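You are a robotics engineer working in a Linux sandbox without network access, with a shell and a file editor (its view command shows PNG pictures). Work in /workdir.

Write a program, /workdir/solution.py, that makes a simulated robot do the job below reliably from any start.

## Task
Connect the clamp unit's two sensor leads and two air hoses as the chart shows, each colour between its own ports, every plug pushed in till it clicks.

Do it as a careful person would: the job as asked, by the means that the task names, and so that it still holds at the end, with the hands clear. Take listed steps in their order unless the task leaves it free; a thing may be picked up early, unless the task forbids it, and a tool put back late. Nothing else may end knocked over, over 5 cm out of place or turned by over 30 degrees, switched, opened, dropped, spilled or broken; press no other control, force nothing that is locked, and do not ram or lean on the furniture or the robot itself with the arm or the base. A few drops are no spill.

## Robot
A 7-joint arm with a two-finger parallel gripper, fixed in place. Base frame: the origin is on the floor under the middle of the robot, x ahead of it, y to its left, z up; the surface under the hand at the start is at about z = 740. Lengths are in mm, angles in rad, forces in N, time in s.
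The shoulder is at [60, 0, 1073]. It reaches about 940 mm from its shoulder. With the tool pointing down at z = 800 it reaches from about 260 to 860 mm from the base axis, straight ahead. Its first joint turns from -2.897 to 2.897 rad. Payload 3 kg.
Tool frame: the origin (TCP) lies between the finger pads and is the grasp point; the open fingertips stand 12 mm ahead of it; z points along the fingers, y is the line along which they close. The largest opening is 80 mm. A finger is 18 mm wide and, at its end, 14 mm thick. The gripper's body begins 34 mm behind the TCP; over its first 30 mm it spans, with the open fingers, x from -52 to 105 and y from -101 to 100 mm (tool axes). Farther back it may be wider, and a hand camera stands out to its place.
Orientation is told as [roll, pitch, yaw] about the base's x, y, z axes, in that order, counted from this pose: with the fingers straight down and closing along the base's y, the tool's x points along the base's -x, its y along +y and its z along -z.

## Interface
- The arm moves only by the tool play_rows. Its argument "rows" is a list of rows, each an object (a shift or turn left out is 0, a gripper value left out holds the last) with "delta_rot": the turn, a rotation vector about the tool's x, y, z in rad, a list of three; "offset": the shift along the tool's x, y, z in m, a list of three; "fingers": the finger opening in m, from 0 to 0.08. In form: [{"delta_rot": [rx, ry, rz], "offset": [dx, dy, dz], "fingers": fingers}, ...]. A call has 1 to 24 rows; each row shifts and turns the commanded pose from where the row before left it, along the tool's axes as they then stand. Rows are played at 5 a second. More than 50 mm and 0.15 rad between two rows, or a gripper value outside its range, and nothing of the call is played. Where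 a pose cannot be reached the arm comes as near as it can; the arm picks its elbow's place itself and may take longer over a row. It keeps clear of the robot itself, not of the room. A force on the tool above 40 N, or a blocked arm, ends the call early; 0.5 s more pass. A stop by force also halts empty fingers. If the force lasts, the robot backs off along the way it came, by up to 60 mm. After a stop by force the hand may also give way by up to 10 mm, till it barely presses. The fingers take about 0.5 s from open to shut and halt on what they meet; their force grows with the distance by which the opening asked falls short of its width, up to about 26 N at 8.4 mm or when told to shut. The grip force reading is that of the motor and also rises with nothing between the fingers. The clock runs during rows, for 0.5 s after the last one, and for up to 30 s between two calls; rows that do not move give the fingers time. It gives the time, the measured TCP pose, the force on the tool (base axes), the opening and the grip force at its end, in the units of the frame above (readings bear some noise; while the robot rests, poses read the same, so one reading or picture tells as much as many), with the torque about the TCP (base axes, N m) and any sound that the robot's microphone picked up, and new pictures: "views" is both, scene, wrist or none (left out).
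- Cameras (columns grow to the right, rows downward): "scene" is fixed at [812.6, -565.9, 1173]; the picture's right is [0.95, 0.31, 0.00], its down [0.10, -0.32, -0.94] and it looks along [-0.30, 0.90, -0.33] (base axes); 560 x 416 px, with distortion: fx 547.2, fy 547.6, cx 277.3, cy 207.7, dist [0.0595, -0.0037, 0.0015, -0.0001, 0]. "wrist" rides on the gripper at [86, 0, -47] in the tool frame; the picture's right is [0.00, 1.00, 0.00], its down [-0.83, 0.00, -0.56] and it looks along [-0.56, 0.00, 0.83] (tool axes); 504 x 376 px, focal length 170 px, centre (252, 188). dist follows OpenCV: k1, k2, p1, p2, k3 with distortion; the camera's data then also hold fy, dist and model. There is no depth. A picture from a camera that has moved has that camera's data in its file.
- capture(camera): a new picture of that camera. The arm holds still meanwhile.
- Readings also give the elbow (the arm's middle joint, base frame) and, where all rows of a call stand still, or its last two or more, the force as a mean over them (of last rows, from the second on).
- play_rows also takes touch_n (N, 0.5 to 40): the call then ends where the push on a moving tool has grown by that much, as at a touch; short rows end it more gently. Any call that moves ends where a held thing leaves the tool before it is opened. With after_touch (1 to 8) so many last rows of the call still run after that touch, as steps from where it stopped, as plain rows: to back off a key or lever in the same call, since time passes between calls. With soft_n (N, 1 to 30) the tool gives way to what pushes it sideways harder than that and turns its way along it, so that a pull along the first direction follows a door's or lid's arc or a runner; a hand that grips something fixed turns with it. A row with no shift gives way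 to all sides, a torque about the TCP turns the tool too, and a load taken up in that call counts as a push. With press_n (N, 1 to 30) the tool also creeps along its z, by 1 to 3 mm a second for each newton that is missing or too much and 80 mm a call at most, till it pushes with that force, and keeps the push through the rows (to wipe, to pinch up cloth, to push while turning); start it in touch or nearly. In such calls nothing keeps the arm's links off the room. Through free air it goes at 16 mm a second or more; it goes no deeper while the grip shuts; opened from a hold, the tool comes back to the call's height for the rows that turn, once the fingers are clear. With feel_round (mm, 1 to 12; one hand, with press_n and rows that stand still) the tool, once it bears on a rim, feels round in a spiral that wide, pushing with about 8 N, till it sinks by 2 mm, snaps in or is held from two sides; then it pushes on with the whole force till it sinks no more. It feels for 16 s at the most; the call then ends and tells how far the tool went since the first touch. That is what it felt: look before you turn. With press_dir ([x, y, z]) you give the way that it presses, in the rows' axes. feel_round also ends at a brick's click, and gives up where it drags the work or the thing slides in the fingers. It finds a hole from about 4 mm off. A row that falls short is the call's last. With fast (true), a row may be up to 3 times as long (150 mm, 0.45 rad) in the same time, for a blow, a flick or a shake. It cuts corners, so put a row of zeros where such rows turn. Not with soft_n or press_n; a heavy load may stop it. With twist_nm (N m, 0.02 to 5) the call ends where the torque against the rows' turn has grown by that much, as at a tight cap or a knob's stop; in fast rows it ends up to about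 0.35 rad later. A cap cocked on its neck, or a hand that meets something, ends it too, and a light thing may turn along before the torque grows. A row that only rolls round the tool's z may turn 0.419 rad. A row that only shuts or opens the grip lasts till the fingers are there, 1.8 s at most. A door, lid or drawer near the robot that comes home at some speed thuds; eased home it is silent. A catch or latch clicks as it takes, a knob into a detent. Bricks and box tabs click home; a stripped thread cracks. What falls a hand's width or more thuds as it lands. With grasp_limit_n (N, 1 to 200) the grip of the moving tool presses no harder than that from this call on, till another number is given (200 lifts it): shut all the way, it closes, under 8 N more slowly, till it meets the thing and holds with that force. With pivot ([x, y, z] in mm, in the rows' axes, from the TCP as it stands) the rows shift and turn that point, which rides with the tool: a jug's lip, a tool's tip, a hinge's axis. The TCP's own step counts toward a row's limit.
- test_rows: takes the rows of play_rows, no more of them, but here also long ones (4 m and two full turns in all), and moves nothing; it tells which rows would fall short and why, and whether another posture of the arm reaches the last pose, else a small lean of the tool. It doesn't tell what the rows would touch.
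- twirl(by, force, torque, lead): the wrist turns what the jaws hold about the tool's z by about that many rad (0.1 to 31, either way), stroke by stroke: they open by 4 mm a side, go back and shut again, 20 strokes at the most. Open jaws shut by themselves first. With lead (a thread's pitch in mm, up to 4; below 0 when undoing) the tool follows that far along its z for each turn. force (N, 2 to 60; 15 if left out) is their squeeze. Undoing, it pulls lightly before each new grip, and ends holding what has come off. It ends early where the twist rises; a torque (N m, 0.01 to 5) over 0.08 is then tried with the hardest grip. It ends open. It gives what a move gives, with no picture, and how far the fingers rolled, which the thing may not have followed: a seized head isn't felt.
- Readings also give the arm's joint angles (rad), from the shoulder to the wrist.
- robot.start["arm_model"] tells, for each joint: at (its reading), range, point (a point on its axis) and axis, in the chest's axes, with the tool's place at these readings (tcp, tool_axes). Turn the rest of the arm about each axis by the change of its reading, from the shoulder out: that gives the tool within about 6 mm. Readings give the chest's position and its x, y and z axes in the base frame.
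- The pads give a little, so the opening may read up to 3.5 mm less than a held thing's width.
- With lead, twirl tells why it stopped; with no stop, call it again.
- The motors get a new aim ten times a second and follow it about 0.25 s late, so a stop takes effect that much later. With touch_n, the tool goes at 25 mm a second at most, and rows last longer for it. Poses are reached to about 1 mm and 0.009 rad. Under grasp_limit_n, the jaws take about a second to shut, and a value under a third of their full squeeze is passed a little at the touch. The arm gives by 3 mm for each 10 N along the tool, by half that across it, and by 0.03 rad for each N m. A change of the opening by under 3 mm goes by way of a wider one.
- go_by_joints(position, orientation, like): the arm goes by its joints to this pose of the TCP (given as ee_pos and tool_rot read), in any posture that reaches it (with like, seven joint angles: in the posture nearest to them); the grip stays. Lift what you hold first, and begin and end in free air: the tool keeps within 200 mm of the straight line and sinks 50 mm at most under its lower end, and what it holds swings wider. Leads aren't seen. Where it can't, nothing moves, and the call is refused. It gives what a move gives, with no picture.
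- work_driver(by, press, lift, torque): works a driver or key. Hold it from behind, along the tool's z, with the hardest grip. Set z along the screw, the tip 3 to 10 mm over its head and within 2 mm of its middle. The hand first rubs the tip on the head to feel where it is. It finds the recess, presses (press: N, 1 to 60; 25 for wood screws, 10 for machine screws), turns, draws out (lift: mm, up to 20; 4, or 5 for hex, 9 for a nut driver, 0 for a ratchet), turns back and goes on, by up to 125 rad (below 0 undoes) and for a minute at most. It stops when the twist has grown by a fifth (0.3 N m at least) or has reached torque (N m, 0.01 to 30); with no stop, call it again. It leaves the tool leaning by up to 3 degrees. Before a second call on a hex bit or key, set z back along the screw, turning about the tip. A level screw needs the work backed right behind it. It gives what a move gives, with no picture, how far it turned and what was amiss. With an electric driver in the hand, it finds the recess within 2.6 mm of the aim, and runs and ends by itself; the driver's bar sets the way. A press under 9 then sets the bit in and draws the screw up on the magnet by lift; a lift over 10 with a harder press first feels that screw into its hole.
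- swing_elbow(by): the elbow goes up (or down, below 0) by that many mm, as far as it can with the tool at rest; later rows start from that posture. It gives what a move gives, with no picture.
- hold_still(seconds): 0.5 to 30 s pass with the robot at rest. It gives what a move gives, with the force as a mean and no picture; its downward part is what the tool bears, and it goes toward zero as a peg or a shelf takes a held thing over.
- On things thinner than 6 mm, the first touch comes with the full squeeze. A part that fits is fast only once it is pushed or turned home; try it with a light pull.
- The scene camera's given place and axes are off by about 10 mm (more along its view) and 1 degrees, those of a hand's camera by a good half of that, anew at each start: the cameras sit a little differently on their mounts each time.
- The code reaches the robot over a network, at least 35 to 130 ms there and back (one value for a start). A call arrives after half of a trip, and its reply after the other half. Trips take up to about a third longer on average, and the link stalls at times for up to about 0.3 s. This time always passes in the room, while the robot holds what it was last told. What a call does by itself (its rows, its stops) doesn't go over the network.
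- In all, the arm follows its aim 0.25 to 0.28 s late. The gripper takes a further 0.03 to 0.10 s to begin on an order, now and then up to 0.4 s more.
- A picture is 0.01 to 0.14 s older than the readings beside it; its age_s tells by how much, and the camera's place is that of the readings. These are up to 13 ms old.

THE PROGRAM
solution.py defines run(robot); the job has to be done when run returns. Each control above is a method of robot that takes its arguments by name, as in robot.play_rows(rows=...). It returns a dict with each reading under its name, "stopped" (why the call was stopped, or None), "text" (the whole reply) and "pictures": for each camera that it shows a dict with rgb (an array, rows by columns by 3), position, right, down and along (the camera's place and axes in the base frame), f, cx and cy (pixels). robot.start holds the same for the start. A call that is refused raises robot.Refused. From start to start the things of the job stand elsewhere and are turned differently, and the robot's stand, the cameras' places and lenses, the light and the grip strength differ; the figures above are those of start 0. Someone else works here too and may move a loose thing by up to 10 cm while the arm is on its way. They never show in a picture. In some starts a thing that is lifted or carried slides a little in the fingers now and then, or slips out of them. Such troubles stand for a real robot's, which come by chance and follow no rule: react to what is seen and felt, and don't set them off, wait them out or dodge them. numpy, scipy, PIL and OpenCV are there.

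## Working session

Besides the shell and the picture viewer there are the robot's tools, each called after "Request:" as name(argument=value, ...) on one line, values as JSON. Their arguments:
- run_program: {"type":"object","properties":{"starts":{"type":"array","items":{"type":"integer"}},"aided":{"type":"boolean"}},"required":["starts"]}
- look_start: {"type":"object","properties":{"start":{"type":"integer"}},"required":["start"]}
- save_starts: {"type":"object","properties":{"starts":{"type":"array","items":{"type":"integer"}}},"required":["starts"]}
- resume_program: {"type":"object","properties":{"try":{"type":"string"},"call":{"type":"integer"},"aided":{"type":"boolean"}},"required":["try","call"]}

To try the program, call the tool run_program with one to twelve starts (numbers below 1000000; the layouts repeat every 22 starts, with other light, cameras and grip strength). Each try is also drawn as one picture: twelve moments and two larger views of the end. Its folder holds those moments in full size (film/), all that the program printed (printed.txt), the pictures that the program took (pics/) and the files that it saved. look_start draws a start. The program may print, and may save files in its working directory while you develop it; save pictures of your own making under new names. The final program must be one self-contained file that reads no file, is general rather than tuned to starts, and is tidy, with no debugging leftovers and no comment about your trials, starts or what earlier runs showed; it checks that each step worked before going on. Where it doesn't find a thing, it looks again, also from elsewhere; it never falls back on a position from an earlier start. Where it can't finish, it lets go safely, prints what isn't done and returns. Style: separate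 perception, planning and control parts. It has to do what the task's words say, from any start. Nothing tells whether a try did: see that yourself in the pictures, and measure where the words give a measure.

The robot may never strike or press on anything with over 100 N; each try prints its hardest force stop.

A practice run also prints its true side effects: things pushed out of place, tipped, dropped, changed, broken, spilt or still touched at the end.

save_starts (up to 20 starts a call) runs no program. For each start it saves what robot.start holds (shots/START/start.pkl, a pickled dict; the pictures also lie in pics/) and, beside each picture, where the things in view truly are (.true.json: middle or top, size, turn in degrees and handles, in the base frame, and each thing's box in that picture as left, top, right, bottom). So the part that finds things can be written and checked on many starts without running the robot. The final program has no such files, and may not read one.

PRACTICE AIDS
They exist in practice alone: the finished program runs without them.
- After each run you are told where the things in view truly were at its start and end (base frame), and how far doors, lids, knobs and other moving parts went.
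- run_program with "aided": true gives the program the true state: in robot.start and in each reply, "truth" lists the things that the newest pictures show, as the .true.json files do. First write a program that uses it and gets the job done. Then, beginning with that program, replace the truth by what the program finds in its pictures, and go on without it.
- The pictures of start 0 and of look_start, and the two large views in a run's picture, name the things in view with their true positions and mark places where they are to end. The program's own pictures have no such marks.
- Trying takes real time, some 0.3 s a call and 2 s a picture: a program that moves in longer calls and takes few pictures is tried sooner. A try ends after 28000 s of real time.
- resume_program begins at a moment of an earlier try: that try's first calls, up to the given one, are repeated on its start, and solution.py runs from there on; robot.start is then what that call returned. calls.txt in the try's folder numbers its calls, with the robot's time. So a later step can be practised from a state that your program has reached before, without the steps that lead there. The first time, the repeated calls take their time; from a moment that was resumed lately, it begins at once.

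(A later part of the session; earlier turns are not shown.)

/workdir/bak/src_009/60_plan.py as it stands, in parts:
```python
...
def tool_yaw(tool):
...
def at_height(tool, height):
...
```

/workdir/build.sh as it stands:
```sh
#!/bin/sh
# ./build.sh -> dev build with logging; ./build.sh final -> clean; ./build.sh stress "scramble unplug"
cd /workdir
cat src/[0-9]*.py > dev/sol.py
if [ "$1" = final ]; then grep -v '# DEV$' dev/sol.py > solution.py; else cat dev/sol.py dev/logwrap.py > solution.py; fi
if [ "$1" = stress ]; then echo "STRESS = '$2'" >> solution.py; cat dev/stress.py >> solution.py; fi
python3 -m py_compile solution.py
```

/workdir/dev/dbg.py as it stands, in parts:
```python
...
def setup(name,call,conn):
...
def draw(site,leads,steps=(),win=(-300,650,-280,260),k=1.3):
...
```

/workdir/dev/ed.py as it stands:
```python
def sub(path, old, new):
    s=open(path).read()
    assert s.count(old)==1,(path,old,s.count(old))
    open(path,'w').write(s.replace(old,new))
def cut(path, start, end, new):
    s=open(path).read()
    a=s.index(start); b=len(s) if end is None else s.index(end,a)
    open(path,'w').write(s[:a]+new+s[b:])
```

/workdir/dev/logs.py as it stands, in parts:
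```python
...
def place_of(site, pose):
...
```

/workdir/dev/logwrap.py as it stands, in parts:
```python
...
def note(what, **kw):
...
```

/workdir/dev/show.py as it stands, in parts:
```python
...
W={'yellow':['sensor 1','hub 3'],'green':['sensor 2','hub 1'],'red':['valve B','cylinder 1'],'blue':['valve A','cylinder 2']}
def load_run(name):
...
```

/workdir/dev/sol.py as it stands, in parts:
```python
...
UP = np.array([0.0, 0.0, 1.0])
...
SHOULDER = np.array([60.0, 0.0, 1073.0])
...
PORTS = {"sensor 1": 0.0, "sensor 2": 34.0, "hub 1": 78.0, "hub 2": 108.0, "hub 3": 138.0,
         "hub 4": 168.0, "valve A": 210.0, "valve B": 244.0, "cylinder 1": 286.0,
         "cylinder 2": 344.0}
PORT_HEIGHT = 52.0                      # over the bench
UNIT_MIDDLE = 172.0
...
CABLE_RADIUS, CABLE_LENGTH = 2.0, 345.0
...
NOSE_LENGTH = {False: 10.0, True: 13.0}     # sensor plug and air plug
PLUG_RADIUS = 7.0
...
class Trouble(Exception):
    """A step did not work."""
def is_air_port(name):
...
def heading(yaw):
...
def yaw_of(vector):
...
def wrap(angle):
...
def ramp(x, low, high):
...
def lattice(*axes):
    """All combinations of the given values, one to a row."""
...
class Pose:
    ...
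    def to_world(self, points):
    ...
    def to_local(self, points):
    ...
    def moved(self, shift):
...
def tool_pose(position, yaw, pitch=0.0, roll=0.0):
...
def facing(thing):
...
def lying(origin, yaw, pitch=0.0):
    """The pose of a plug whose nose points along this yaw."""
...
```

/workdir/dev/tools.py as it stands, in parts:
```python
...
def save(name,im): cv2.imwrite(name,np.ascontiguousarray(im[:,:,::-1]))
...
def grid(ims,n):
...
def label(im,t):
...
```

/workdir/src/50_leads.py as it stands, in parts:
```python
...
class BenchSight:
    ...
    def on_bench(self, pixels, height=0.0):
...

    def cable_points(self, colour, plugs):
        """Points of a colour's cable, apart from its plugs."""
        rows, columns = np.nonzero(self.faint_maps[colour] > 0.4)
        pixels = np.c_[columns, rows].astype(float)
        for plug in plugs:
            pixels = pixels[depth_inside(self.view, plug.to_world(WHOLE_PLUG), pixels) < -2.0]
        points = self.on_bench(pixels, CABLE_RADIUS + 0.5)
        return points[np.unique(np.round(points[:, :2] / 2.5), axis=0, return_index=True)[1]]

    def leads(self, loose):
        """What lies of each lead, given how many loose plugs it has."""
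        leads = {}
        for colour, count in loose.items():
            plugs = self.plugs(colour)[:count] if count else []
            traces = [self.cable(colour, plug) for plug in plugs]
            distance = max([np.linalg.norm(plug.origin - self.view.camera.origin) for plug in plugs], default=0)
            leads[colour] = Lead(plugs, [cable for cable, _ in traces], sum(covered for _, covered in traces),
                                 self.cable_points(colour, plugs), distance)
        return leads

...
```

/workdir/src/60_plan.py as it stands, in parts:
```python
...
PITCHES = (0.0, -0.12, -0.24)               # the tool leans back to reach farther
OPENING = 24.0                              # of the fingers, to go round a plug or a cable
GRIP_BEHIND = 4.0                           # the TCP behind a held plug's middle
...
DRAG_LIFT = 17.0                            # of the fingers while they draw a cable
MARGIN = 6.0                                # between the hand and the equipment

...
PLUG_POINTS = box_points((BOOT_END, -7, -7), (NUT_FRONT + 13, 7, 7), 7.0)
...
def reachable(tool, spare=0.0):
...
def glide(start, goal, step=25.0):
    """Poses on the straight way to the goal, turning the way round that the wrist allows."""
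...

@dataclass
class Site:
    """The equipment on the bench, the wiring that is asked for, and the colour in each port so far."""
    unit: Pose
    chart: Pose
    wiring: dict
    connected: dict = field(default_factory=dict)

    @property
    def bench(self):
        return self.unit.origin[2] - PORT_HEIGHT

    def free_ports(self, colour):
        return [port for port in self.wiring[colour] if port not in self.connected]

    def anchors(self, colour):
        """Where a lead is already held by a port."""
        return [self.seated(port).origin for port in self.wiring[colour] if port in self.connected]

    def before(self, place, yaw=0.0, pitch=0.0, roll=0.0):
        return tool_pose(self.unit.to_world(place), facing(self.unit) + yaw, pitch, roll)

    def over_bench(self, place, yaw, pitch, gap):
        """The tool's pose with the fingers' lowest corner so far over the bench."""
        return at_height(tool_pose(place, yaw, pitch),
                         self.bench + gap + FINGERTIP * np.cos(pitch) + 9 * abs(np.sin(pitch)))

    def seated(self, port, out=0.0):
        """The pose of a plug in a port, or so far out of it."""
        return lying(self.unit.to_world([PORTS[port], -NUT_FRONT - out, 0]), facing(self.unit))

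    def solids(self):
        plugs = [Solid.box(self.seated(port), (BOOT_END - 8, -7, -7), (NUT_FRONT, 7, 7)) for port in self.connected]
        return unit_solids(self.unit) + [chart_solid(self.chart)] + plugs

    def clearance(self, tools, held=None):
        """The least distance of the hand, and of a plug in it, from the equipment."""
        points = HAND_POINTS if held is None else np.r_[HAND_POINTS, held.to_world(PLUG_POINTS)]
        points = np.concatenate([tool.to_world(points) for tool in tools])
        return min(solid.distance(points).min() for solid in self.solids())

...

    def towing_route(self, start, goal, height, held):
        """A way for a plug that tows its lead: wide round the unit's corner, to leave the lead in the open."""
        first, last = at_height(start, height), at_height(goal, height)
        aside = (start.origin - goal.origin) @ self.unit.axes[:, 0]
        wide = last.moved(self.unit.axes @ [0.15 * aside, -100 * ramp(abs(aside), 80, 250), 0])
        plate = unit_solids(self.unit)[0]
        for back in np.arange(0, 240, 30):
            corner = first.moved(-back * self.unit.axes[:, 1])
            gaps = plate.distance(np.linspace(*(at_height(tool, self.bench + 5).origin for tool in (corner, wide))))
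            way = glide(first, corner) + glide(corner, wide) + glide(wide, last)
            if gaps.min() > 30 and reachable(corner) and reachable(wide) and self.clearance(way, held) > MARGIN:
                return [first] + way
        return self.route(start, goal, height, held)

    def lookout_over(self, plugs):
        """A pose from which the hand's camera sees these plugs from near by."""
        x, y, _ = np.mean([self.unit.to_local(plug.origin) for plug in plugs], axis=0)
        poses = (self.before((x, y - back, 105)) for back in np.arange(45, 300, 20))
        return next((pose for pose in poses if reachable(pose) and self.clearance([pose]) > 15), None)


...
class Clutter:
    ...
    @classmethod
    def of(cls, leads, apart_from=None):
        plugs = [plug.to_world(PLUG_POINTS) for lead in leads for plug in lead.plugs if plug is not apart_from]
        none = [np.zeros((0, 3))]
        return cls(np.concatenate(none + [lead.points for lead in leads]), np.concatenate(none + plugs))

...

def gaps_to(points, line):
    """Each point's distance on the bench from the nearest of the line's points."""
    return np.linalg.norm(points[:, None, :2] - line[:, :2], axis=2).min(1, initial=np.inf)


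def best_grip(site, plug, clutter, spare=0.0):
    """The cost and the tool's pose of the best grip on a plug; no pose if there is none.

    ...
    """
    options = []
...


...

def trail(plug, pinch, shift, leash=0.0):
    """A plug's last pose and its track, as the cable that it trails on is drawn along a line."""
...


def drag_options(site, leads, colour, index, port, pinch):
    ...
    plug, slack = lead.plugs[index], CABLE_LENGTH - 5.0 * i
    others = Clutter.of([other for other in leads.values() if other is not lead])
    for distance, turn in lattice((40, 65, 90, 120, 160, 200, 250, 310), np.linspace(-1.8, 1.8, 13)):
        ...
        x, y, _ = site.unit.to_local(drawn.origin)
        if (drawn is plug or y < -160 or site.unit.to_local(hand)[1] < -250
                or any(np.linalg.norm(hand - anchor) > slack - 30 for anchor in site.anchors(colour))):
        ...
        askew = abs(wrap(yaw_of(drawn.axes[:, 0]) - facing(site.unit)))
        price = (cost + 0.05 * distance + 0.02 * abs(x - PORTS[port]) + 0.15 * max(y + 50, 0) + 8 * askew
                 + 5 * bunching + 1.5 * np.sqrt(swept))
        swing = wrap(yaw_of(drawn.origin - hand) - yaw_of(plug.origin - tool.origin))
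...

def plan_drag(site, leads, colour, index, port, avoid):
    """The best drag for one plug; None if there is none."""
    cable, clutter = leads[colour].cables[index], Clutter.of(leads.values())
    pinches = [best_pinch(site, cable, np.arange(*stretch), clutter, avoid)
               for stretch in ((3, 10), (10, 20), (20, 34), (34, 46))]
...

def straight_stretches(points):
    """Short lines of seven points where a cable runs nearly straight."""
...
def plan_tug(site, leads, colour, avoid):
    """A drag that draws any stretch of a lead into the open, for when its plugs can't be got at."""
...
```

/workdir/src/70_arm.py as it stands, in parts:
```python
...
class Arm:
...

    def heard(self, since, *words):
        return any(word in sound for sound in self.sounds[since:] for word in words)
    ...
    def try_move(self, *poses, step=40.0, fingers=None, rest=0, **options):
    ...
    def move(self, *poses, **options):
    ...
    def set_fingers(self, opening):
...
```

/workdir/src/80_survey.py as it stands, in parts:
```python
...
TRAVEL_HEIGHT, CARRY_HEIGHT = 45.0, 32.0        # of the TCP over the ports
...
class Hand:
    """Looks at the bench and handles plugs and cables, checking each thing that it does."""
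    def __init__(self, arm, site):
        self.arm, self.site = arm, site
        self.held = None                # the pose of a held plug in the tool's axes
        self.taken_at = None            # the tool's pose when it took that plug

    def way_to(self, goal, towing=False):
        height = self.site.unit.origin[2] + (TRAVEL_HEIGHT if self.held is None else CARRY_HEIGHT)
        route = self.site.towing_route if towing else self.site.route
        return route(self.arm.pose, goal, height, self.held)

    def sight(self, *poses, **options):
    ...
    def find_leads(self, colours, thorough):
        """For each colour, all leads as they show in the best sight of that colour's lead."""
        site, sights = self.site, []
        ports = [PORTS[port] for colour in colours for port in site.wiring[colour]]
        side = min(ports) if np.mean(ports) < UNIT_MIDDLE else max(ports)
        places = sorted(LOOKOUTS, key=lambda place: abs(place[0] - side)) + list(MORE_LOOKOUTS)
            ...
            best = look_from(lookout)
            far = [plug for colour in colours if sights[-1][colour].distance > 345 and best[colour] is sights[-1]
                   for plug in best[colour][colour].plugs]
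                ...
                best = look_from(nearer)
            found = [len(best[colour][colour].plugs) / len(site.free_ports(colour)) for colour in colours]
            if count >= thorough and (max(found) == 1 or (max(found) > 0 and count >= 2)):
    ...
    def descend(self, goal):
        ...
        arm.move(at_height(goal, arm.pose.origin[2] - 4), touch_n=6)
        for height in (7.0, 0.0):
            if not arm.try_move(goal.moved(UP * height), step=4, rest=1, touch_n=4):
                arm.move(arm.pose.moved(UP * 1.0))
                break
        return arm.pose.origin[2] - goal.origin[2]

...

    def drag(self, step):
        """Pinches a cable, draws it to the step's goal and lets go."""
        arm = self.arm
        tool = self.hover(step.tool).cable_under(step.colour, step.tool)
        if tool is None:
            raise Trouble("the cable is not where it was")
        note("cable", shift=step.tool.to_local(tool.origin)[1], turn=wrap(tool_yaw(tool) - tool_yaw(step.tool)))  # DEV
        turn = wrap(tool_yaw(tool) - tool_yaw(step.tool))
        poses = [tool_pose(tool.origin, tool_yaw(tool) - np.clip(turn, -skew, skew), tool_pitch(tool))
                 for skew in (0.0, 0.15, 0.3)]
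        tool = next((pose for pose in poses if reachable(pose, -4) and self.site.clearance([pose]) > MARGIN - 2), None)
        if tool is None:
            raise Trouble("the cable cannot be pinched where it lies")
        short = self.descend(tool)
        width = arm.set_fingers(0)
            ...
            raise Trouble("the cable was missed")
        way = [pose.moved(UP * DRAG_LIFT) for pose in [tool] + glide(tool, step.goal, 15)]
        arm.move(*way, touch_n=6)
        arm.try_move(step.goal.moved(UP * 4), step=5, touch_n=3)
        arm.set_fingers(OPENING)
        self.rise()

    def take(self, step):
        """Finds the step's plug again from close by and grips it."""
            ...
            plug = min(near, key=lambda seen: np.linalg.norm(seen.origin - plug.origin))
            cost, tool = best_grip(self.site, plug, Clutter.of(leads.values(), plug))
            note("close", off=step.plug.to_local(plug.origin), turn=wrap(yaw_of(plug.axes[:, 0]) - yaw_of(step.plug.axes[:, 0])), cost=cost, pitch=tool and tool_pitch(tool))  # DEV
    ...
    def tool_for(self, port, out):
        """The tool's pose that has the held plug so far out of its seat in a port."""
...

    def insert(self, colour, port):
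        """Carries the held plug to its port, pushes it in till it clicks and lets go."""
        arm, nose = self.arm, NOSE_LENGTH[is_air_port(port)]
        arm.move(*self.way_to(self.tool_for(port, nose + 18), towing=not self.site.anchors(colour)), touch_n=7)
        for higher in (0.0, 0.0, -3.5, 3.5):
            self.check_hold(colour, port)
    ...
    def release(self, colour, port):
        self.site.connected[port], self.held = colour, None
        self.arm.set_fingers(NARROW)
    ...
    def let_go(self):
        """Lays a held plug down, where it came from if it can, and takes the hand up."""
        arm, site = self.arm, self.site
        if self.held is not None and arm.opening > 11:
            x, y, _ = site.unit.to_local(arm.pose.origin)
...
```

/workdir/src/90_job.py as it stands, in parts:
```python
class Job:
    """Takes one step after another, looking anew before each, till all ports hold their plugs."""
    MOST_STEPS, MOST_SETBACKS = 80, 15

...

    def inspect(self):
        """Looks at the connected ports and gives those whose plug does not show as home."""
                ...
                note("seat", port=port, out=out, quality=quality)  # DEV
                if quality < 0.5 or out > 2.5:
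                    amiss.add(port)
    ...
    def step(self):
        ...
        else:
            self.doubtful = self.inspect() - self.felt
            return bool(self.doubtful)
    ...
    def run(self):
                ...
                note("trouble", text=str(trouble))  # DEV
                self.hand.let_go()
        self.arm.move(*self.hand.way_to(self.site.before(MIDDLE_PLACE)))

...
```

```bash
cd /workdir; cat > /tmp/e1.py <<'E'
import sys; sys.path.insert(0,'dev')
from ed import *
P='src/60_plan.py'
sub(P,'''MARGIN = 6.0 ''','''HOIST, HOIST_REACH = 435.0, 690.0           # over the bench, where a lead hangs free; the reach up there
HANG_BEHIND = 40.0                          # a hanging lead behind the TCP
MARGIN = 6.0 ''')
sub(P,'''    def lookout_over(self, plugs):''','''    def hoisting_route(self, start, goal, hoist, held):
        """A way that lifts a lead till it hangs free of the others, and lays it out towards the goal."""
        inward, outward = self.unit.axes[:, 1], (hoist.middle - SHOULDER) * [1, 1, 0]
        middle = SHOULDER + outward * min(1.0, HOIST_REACH / np.linalg.norm(outward))
        top = at_height(tool_pose(middle, tool_yaw(start)), self.bench + HOIST)
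        over = at_height(tool_pose(hoist.landing + HANG_BEHIND * inward, tool_yaw(goal)), self.bench + HOIST)
        corner = top.moved(inward * min((over.origin - top.origin) @ inward, 0))
        for rise in (50, 150, 280):
            stops = [start, start.moved(UP * rise), at_height(top, self.bench + 300), top, corner, over, goal]
            way = [pose for pair in zip(stops, stops[1:]) for pose in glide(*pair)]
            if self.clearance(way, held) > min(MARGIN, self.clearance([start, goal], held)) - 0.5:
                return way
        raise Trouble("there is no clear way to lift the lead")

    def lookout_over(self, plugs):''')
cut(P,'''@dataclass
class Grasp:''','''def gaps_to''','''@dataclass
class Hoist:
    """Lift a lead over its middle till it hangs free, and set its lower plug down on the landing."""
    middle: np.ndarray
    landing: np.ndarray


@dataclass
class Grasp:
    """Take a plug and put it into a port."""
    colour: str
    plug: Pose
    port: str
    tool: Pose
    cost: float
    hoist: Hoist = None


@dataclass
class Drag:
    """Pinch a cable and draw it, so that its plug comes to where it can be taken."""
    colour: str
    tool: Pose
    goal: Pose
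    cost: float
    hoist: Hoist = None


@dataclass
class Clutter:
    """Points of what lies on the bench."""
    cables: np.ndarray
    plugs: np.ndarray

    @classmethod
    def of(cls, leads, apart_from=None):
        """Of all leads but that of one colour, or of all but one plug."""
        leads = [lead for colour, lead in leads.items() if colour is not apart_from]
        plugs = [plug.to_world(PLUG_POINTS) for lead in leads for plug in lead.plugs if plug is not apart_from]
        none = [np.zeros((0, 3))]
        return cls(np.concatenate(none + [lead.points for lead in leads]), np.concatenate(none + plugs))


def count_under(tool, points):
    """How many points lie under or between the open fingers."""
    local = tool_pose(tool.origin, tool_yaw(tool)).to_local(points)
    return int((np.abs(local[:, :2]) < (11, OPENING / 2 + 16)).all(1).sum())


''')
sub(P,"leads = [lead for colour, lead in leads.items() if colour is not apart_from]","leads = [lead for colour, lead in leads.items() if colour != other_than]")
sub(P,'''    def of(cls, leads, apart_from=None):
        """Of all leads but that of one colour, or of all but one plug."""''','''    def of(cls, leads, other_than=None, apart_from=None):
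        """Of the leads other than that of one colour, apart from one plug."""''')
cut(P,'def best_grip','def trail','''def tries_near(tried, place):
    return int((gaps_to(np.reshape(tried, (-1, 3)), place[None]) < 20).sum())


def best_grip(site, plug, clutter, spare=0.0):
    """The cost and the tool's pose of the best grip on a plug; no pose if there is none.

    The fingers stay above cables that lie under them.
    """
    options = []
    for turn, pitch in lattice((0.0, 0.15, -0.15, 0.3, -0.3), PITCHES):
        pose = (plug.to_world([-GRIP_BEHIND, 0, 0]), yaw_of(plug.axes[:, 0]) + turn, pitch)
        cables, plugs = (count_under(tool_pose(*pose), points) for points in (clutter.cables, clutter.plugs))
        cost = 45 * abs(turn) + 60 * abs(pitch) + 5 * np.sqrt(cables) + 50 * np.sqrt(plugs)
        options.append((cost, site.over_bench(*pose, 4.8 if cables > 2 else 2.0 + 4 * pitch)))
    for cost, tool in sorted(options, key=lambda option: option[0]):
        if reachable(tool, spare) and site.clearance([tool]) > MARGIN + spare - 1:
            return cost, tool
    return np.inf, None


def best_pinch(site, leads, colour, cable, indices, tried):
    """The cost, the tool's pose and the index of the best pinch on a stretch of cable, or None."""
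    own, foreign, plugs = leads[colour].points, Clutter.of(leads, colour).cables, Clutter.of(leads).plugs
    options = []
    for i in indices[indices < len(cable) - 3]:
        yaw = yaw_of(cable[i - 2] - cable[i + 2])
        bend = abs(wrap(yaw_of(cable[i - 3] - cable[i]) - yaw_of(cable[i] - cable[i + 3])))
        beside = own[gaps_to(own, cable[max(i - 6, 0):i + 7]) > 6]
        counts = [count_under(tool_pose(cable[i], yaw), points) for points in (beside, foreign, plugs)]
        cost = 0.6 * i + 10 * bend + np.sqrt(counts) @ [15, 35, 50] + 25 * tries_near(tried, cable[i])
        for turn, pitch in lattice((0.0, 0.2, -0.2, np.pi), PITCHES):
            tool = site.over_bench(cable[i], yaw + turn, pitch, 0.8)
            options.append((cost + 15 * min(abs(turn), 0.6) + 60 * abs(pitch), tool, i))
    options.sort(key=lambda option: option[0])
    return next((option for option in options
                 if reachable(option[1], 2) and site.clearance([option[1]]) > MARGIN + 3), None)


def pinches_anywhere(site, leads, colour, tried):
    """The best pinch on each stretch where a lead's cable runs nearly straight."""
    points = leads[colour].points
    for point in points[np.unique(np.round(points[:, :2] / 12), axis=0, return_index=True)[1]]:
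        near = points[gaps_to(points, point[None]) < 14]
        if len(near) >= 9:
            _, spread, axes = np.linalg.svd(near - near.mean(0), full_matrices=False)
            if spread[1] < 0.3 * spread[0]:
                stretch = near.mean(0) + np.outer(np.arange(-15, 16, 5), axes[0])
                yield from filter(None, [best_pinch(site, leads, colour, stretch, np.array([3]), tried)])


''')
sub(P,"others = Clutter.of([other for other in leads.values() if other is not lead])","others = Clutter.of(leads, colour)")
sub(P,"site.unit.to_local(hand)[1] < -250","site.unit.to_local(hand)[1] < -220")
sub(P,'''        price = (cost + 0.05 * distance + 0.02 * abs(x - PORTS[port]) + 0.15 * max(y + 50, 0) + 8 * askew
                 + 5 * bunching + 1.5 * np.sqrt(swept))''','''        astray = max((x - UNIT_MIDDLE) * np.sign(UNIT_MIDDLE - PORTS[port]) - 40, 0)
        price = (cost + 0.05 * distance + 0.02 * abs(x - PORTS[port]) + 0.3 * astray + 0.15 * max(y + 50, 0)
                 + 8 * askew + 5 * bunching + 1.5 * np.sqrt(swept))''')
sub(P,'''def plan_drag(site, leads, colour, index, port, avoid):
    """The best drag for one plug; None if there is none."""
    cable, clutter = leads[colour].cables[index], Clutter.of(leads.values())
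    pinches = [best_pinch(site, cable, np.arange(*stretch), clutter, avoid)''','''def plan_drag(site, leads, colour, index, port, tried):
    """The best drag for one plug; None if there is none."""
    pinches = [best_pinch(site, leads, colour, leads[colour].cables[index], np.arange(*stretch), tried)''')
cut(P,'def straight_stretches',None,'''def plan_tug(site, leads, colour, tried):
    """A drag that draws any stretch of a half-connected lead into the open; None if there is none."""
    anchor, tugs = site.anchors(colour)[0], []
    for cost, tool, _ in pinches_anywhere(site, leads, colour, tried):
        leash = np.linalg.norm(tool.origin - anchor)
        for distance, turn in lattice((50, 90, 140), np.linspace(-1.6, 1.6, 9)):
            goal = tool.moved(-distance * heading(facing(site.unit) + turn))
            slack = leash + 30 - np.linalg.norm(goal.origin - anchor)
            if leash > 80 and slack > 0 and site.unit.to_local(goal.origin)[1] > -220:
                gain = distance * (0.1 + 0.4 * np.cos(turn)) + 0.1 * min(leash, 300)
                tugs.append(Drag(colour, tool, goal, 250 + cost - gain))
    return next((tug for tug in sorted(tugs, key=lambda tug: tug.cost)
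                 if reachable(tug.goal) and site.clearance(glide(tug.tool, tug.goal)) > MARGIN - 2), None)


def plan_grasp(site, leads, colour, plug, port, tried):
    """The best grasp of one plug; None if there is none. Failed tries speak against it."""
    cost, tool = best_grip(site, plug, Clutter.of(leads, apart_from=plug), 3)
    return None if tool is None else Grasp(colour, plug, port, tool, cost + 25 * tries_near(tried, plug.origin) ** 2)


def assign_ports(site, plugs, ports):
    """Pairs plugs (by index) with ports so that the lead won't cross itself; the leading plug is first."""
    across = [site.unit.to_local(plug.origin)[0] for plug in plugs]
    order, ports = np.argsort(across), sorted(ports, key=PORTS.get)
    if plugs and np.mean(across) < np.mean([PORTS[port] for port in ports]):
        order, ports = order[::-1], ports[::-1]
    return list(zip(order, ports))


def low_steps(site, leads, colour, tried):
    """The steps that leave a lead on the bench."""
    steps = []
    for rank, (index, port) in enumerate(assign_ports(site, leads[colour].plugs, site.free_ports(colour))):
        options = [plan_grasp(site, leads, colour, leads[colour].plugs[index], port, tried)]
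        if options[0] is None or options[0].cost > 35:
            options.append(plan_drag(site, leads, colour, index, port, tried))
        steps += [replace(step, cost=step.cost + 80 * rank) for step in filter(None, options)]
        if any(step.cost < 80 for step in steps):
            break
    return steps


def open_spots(site, others):
    """Places on the bench before the unit, and what speaks against laying a plug on each."""
    places = lattice(np.arange(-200, 541, 30), (-110, -135, -160), [PLUG_RADIUS - PORT_HEIGHT])
    spots = site.unit.to_world(places)
    grips = [best_grip(site, lying(spot, yaw_of(site.unit.axes[:, 0])), others, 12)[0] for spot in spots]
    room = gaps_to(spots, np.r_[others.cables, others.plugs])
    return spots, 60 * ramp(room, 70, 10) + np.minimum(grips, 60) + 0.1 * np.abs(places[:, 1] + 130)


def hoist_steps(site, leads, colour, tried):
    """The steps that lift a loose lead clear of the others: by a plug to its port, or by its cable."""
    lead, loose = leads[colour], loose_points(site, leads, colour)
    spots, prices = open_spots(site, Clutter.of(leads, colour))
    across = site.unit.to_local(spots)[:, 0]

    def lay_out(end, extra=0.0):
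        crossed = [(gaps_to(loose, np.linspace(spot, end, 20)) < 12).sum() for spot in spots]
        costs = prices + extra + 0.4 * np.abs(gaps_to(spots, end[None]) - 260) + 5 * np.sqrt(crossed)
        return 0.5 * costs.min(), Hoist(lead.points.mean(0), spots[costs.argmin()])

    steps = []
    for port, other in (site.wiring[colour], site.wiring[colour][::-1]):
        backwards = (across - PORTS[port]) * (PORTS[other] - PORTS[port]) < 0
        cost, hoist = lay_out(site.seated(port, 45).origin, 40 * backwards)
        grasps = filter(None, [plan_grasp(site, leads, colour, plug, port, tried) for plug in lead.plugs])
        steps += [replace(grasp, cost=30 + cost + grasp.cost, hoist=hoist) for grasp in grasps]
    if all(step.cost > 90 for step in steps):
        home = np.mean([PORTS[port] for port in site.wiring[colour]])
        end = spots[np.argmin(prices + 0.1 * np.abs(across - home))]
        goal = site.over_bench(end - HANG_BEHIND * site.unit.axes[:, 1], facing(site.unit), 0, 0.8)
        cost, hoist = lay_out(end)
        near = filter(None, [best_pinch(site, leads, colour, cable, np.arange(3, 12), tried) for cable in lead.cables])
        for extra, pinches in ((80, near), (110, pinches_anywhere(site, leads, colour, tried))):
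            steps += [Drag(colour, tool, goal, extra + cost + price, hoist) for price, tool, _ in pinches]
    return steps


def loose_points(site, leads, colour):
    """Points of the other leads that still have a loose end."""
    clutter = Clutter.of({other: lead for other, lead in leads.items() if site.free_ports(other)}, colour)
    return np.r_[clutter.cables, clutter.plugs]


def tangles(site, leads, colour):
    """Whether another loose lead lies across this one, or between it and its ports."""
    own = Clutter.of({colour: leads[colour]})
    ends = [site.seated(port, 100).origin for port in site.wiring[colour]]
    hull = cv2.convexHull(np.r_[own.cables, own.plugs, ends][:, :2].astype(np.float32))
    return sum(cv2.pointPolygonTest(hull, (x, y), False) > 0 for x, y, _ in loose_points(site, leads, colour)) > 4


def buries(site, leads, colour):
    """Whether a plug of another lead lies where this one's loop is to be."""
    low, high = sorted(PORTS[port] for port in site.wiring[colour])
    places = site.unit.to_local(Clutter.of(leads, colour).plugs)
    return ((places[:, :2] > (low - 30, -210)) & (places[:, :2] < (high + 30, -10))).all(1).any()


def plan_step(site, leads, colour, tried):
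    """The cheapest next step with one lead; None if there is none."""
    begun = bool(site.anchors(colour))
    if len(leads[colour].points) == 0:
        return None
    steps = low_steps(site, leads, colour, tried) if begun or not tangles(site, leads, colour) else []
    if begun and all(step.cost > 200 for step in steps):
        steps += filter(None, [plan_tug(site, leads, colour, tried)])
    if not begun and all(step.cost > 110 for step in steps):
        steps += hoist_steps(site, leads, colour, tried)
    return min(steps, key=lambda step: step.cost, default=None)


def next_colours(site, setbacks):
    """The leads to choose from: those of the first kind that is still loose, unless they keep failing."""
    def urgency(colour):
        return setbacks[colour] // 8, is_air_port(site.wiring[colour][0])

    waiting = [colour for colour in site.wiring if site.free_ports(colour)]
    return [colour for colour in waiting if urgency(colour) == min(map(urgency, waiting))]


def choose_step(site, sights, steps):
    """Of the steps for several leads: one that is begun first, or the one on top, or the nearer one."""
    def cost(step):
        colour, leads = step.colour, sights[step.colour]
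        away = abs(site.unit.to_local(step.tool.origin)[0] - UNIT_MIDDLE)
        missing = len(site.free_ports(colour)) - len(leads[colour].plugs)
        begun = bool(site.anchors(colour)) and not tangles(site, leads, colour)
        return (0.25 * step.cost + 8 * min(leads[colour].covered, 6) + 0.2 * away + 40 * missing
                + 60 * buries(site, leads, colour) - 100 * begun)

    return min(steps, key=cost)


''')

P='src/50_leads.py'
sub(P,'''    def cable_points(self, colour, plugs):
        """Points of a colour's cable, apart from its plugs."""''','''    def cable_points(self, colour, plugs, connected=False):
        """Points of a colour's cable, apart from its plugs. A connected one sags from its ports."""''')
sub(P,'''        points = self.on_bench(pixels, CABLE_RADIUS + 0.5)
''','''        points = self.on_bench(pixels, CABLE_RADIUS + 0.5)
        for _ in range(3 if connected else 0):
            heights = CABLE_RADIUS + (PORT_HEIGHT - CABLE_RADIUS) * ramp(self.unit.to_local(points)[:, 1], -185, -45)
            points = self.on_bench(pixels, heights[:, None])
''')
sub(P,"self.cable_points(colour, plugs), distance)","self.cable_points(colour, plugs, connected=count == 0), distance)")

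P='src/80_survey.py'
sub(P,'''        self.taken_at = None            # the tool's pose when it took that plug

    def way_to(self, goal, towing=False):
        height = self.site.unit.origin[2] + (TRAVEL_HEIGHT if self.held is None else CARRY_HEIGHT)
        route = self.site.towing_route if towing else self.site.route
        return route(self.arm.pose, goal, height, self.held)
''','''        self.taken_at = None            # the tool's pose when it took what it is carrying

    def way_to(self, goal):
        height = self.site.unit.origin[2] + (TRAVEL_HEIGHT if self.held is None else CARRY_HEIGHT)
        return self.site.route(self.arm.pose, goal, height, self.held)

    def carrying_way(self, step, goal):
        """The way for the step's plug, which has to bring its lead along."""
        site, above = self.site, at_height(goal, self.site.unit.origin[2] + CARRY_HEIGHT)
        if step.hoist is not None:
            return site.hoisting_route(self.arm.pose, above, step.hoist, self.held)
        return self.way_to(goal) if site.anchors(step.colour) else site.towing_route(self.arm.pose, above, self.held)
''')
sub(P,'''        site, sights = self.site, []
        ports =''','''        site, sights = self.site, []
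        wanted = [colour for colour in colours if site.anchors(colour)] or colours
        ports =''')
sub(P,"far = [plug for colour in colours if","far = [plug for colour in wanted if")
sub(P,"len(site.free_ports(colour)) for colour in colours]","len(site.free_ports(colour)) for colour in wanted]")
sub(P,'''        for height in (7.0, 0.0):
            if not arm.try_move(goal.moved(UP * height), step=4, rest=1, touch_n=4):
                arm.move(arm.pose.moved(UP * 1.0))
                break
''','''        for height, step in ((13.0, 4), (4.0, 2.5), (0.0, 1.5)):
            if not arm.try_move(goal.moved(UP * height), step=step, rest=2, touch_n=4) or arm.force[2] > 2.5:
                arm.move(arm.pose.moved(UP * 1.0))
                break
''')
sub(P,'''    def drag(self, step):
        """Pinches a cable, draws it to the step's goal and lets go."""
        arm = self.arm
''','''    def pinch(self, step):
        """Finds the step's cable again from close by and pinches it."""
        arm = self.arm
''')
sub(P,'''        way = [pose.moved(UP * DRAG_LIFT) for pose in [tool] + glide(tool, step.goal, 15)]
        arm.move(*way, touch_n=6)
        arm.try_move(step.goal.moved(UP * 4), step=5, touch_n=3)
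        arm.set_fingers(OPENING)
''','''
    def drag(self, step):
        """Takes the pinched cable to the step's goal and lets go."""
        arm, start = self.arm, self.arm.pose
        if step.hoist is None:
            way = [pose.moved(UP * DRAG_LIFT) for pose in [start] + glide(start, step.goal, 15)]
        else:
            way = self.site.hoisting_route(start, step.goal.moved(UP * DRAG_LIFT), step.hoist, None)
            self.taken_at = start
        arm.move(*way, touch_n=6)
        arm.try_move(step.goal.moved(UP * 4), step=3, touch_n=3)
        self.taken_at = None
        arm.set_fingers(OPENING)
''')
sub(P,"Clutter.of(leads.values(), plug))","Clutter.of(leads, apart_from=plug))")
sub(P,'''    def insert(self, colour, port):
        """Carries the held plug to its port, pushes it in till it clicks and lets go."""
        arm, nose = self.arm, NOSE_LENGTH[is_air_port(port)]
        arm.move(*self.way_to(self.tool_for(port, nose + 18), towing=not self.site.anchors(colour)), touch_n=7)
''','''    def insert(self, step):
        """Carries the held plug to its port, pushes it in till it clicks and lets go."""
        arm, colour, port, nose = self.arm, step.colour, step.port, NOSE_LENGTH[is_air_port(step.port)]
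        arm.move(*self.carrying_way(step, self.tool_for(port, nose + 18)), touch_n=7)
''')
sub(P,"self.site.connected[port], self.held = colour, None","self.site.connected[port], self.held, self.taken_at = colour, None, None")
sub(P,'''        """Lays a held plug down, where it came from if it can, and takes the hand up."""
        arm, site = self.arm, self.site
        if self.held is not None and arm.opening > 11:''','''        """Lays down what is carried, where it came from if it can, and takes the hand up."""
        arm, site = self.arm, self.site
        if (self.held or self.taken_at) and arm.opening > 1:''')
sub(P,'''        self.held = None
        arm.set_fingers(max(''','''        self.held = self.taken_at = None
        arm.set_fingers(max(''')

P='src/60_plan.py'
sub(P,'''    def towing_route(self, start, goal, height, held):''','''    def towing_route(self, start, last, held):''')
sub(P,'''        first, last = at_height(start, height), at_height(goal, height)
        aside = (start.origin - goal.origin) @ self.unit.axes[:, 0]''','''        first = at_height(start, last.origin[2])
        aside = (start.origin - last.origin) @ self.unit.axes[:, 0]''')
sub(P,"        return self.route(start, goal, height, held)\n","        return self.route(start, last, last.origin[2], held)\n")

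P='src/70_arm.py'
sub(P,'''    def heard(self''','''    @property
    def force(self):
        return np.asarray(self.reply["wrist_force"], float)

    def heard(self''')

P='src/90_job.py'
cut(P,'    MOST_STEPS','    def inspect','''    MOST_STEPS, MOST_SETBACKS = 100, 24

    def __init__(self, arm, site):
        self.arm, self.site, self.hand = arm, site, Hand(arm, site)
        self.setbacks = dict.fromkeys(site.wiring, 0)       # steps with a lead since its last plug went in
        self.tried = []                                     # where the fingers went since a plug last went in
        self.doubtful, self.strained = set(), set()         # ports to make sure of by touch: now, and at the end
        self.felt = set()                                   # those that were made sure of
        self.sounds_heeded = 0

    def plan(self, colours):
        """Looks at these leads and chooses the next step with one of them."""
        sights = self.hand.find_leads(colours, thorough=min(self.setbacks[colour] for colour in colours) // 3)
        steps = [plan_step(self.site, leads, colour, self.tried) for colour, leads in sights.items()]
        for (colour, leads), step in zip(sights.items(), steps): note("ends", colour=colour, at=" ".join(place_of(self.site, plug) for plug in leads[colour].plugs), covered=leads[colour].covered, step=type(step).__name__, cost=step and step.cost, landing=step and step.hoist and self.site.unit.to_local(step.hoist.landing)[:2], port=getattr(step, "port", ""))  # DEV
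        steps = [step for step in steps if step is not None]
        if not steps:
            raise Trouble("no way was found to a plug of the %s lead" % " or ".join(colours))
        return choose_step(self.site, sights, steps)

    def advance(self, colours):
        """Connects one plug of these leads, or brings it to a better place."""
        try:
            step = self.plan(colours)
        except Trouble:
            for colour in colours:
                self.setbacks[colour] += 4
            raise
        note("chosen", colour=step.colour)  # DEV
        self.setbacks[step.colour] += 1
        self.tried.append(step.tool.origin)
        if isinstance(step, Drag):
            self.hand.pinch(step)
            self.hand.drag(step)
        else:
            self.hand.take(step)
            self.hand.insert(step)
            self.setbacks[step.colour] = 0
            self.tried.clear()

''')
sub(P,"out > 2.5","out > 0.9")
sub(P,"self.doubtful = self.inspect() - self.felt","self.doubtful = ((self.inspect() | self.strained) & set(self.site.connected)) - self.felt")
sub(P,'''                self.hand.let_go()
''','''                if "force" in str(self.arm.reply["stopped"]):       # a lead may have pulled at its plugs
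                    self.strained, self.felt = set(self.site.connected), set()
                self.hand.let_go()
''')
E
python3 /tmp/e1.py && ./build.sh && cd dev && cat > t7.py <<'E'
from dbg import *
import glob,time
ims=[]
for name in ['012_start17','012_start2','012_start3','012_start10','011_start15','012_start16','010_start18','010_start8','010_start9']:
    L,K,mount,site=load_run(name)
    notes=open(f'/workdir/runs/{name}/notes.txt').read().splitlines()
    firsts=[int(l.split()[0]) for l in notes if ' ends ' in l and l.count('d)')==2 and 'colour=green' in l][:1]+[int(l.split()[0]) for l in notes if ' ends ' in l and l.count('d)')==2 and 'colour=red' in l][:1]
    for call,cs,conn in zip(firsts,(['green','yellow'],['red','blue']),({},{p:c for c in ('green','yellow') for p in W[c]})):
        site,S,leads=setup(name,call,conn); t=time.time()
        steps=[plan_step(site,leads,c,[]) for c in cs]
        ch=choose_step(site,{c:leads for c in cs},[s for s in steps if s])
        print(name,call,'%.1fs'%(time.time()-t),[(s.colour,type(s).__name__,round(s.cost),getattr(s,'port',''),s.hoist and site.unit.to_local(s.hoist.landing)[:2].round().tolist(),'*'*(s is ch)) for s in steps if s])
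        if ch.hoist:
            im=draw(site,leads,[ch],k=0.85); q=site.unit.to_local(ch.hoist.landing); cv2.circle(im,(int((q[0]+300)*.85),int((260-q[1])*.85)),8,(255,0,255),2); ims.append(label(im,name))
save('v/a.png',grid(ims,2))
E
python3 t7.py
```

```text
012_start17 14 2.1s [('green', 'Grasp', 31, 'sensor 2', [280.0, -135.0], ''), ('yellow', 'Grasp', 30, 'sensor 1', [250.0, -135.0], '*')]
012_start17 109 1.6s [('red', 'Grasp', 40, 'valve B', [490.0, -160.0], ''), ('blue', 'Grasp', 0, 'valve A', None, '*')]
012_start2 13 1.9s [('green', 'Grasp', 38, 'sensor 2', [280.0, -135.0], ''), ('yellow', 'Grasp', 30, 'sensor 1', [250.0, -135.0], '*')]
012_start2 158 3.2s [('red', 'Grasp', 50, 'cylinder 1', [-50.0, -110.0], ''), ('blue', 'Grasp', 42, 'valve A', None, '*')]
012_start3 14 2.0s [('green', 'Grasp', 31, 'sensor 2', [280.0, -135.0], ''), ('yellow', 'Grasp', 45, 'sensor 1', [250.0, -135.0], '*')]
012_start3 84 4.9s [('red', 'Grasp', 49, 'valve B', [490.0, -160.0], ''), ('blue', 'Drag', 87, '', None, '*')]
012_start10 14 2.0s [('green', 'Grasp', 31, 'sensor 2', [280.0, -135.0], ''), ('yellow', 'Grasp', 53, 'sensor 1', [250.0, -135.0], '*')]
012_start10 79 2.1s [('red', 'Grasp', 14, 'valve B', None, '*')]
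011_start15 13 3.1s [('green', 'Drag', 89, '', [340.0, -135.0], '*'), ('yellow', 'Grasp', 30, 'sensor 1', [250.0, -135.0], '')]
011_start15 102 2.7s [('red', 'Grasp', 48, 'valve B', [490.0, -135.0], ''), ('blue', 'Drag', 37, '', None, '*')]
012_start16 13 1.5s [('green', 'Grasp', 7, 'hub 1', None, '*'), ('yellow', 'Grasp', 38, 'sensor 1', [250.0, -135.0], '')]
012_start16 76 5.4s [('red', 'Drag', 92, '', [520.0, -160.0], ''), ('blue', 'Grasp', 44, 'valve A', [460.0, -135.0], '*')]
010_start18 14 1.3s [('green', 'Grasp', 0, 'hub 1', None, '*'), ('yellow', 'Grasp', 30, 'sensor 1', [250.0, -135.0], '')]
010_start18 93 4.2s [('red', 'Grasp', 45, 'valve B', [490.0, -135.0], '*'), ('blue', 'Drag', 117, '', [520.0, -160.0], '')]
010_start8 14 2.0s [('green', 'Grasp', 41, 'sensor 2', [280.0, -135.0], '*'), ('yellow', 'Grasp', 30, 'sensor 1', [250.0, -135.0], '')]
010_start8 94 2.7s [('red', 'Drag', 120, '', [520.0, -160.0], '*')]
010_start9 14 2.4s [('green', 'Drag', 79, '', None, '*'), ('yellow', 'Grasp', 41, 'sensor 1', [250.0, -135.0], '')]
010_start9 92 10.4s [('red', 'Grasp', 50, 'cylinder 1', [-50.0, -110.0], ''), ('blue', 'Drag', 128, '', [460.0, -135.0], '*')]
```

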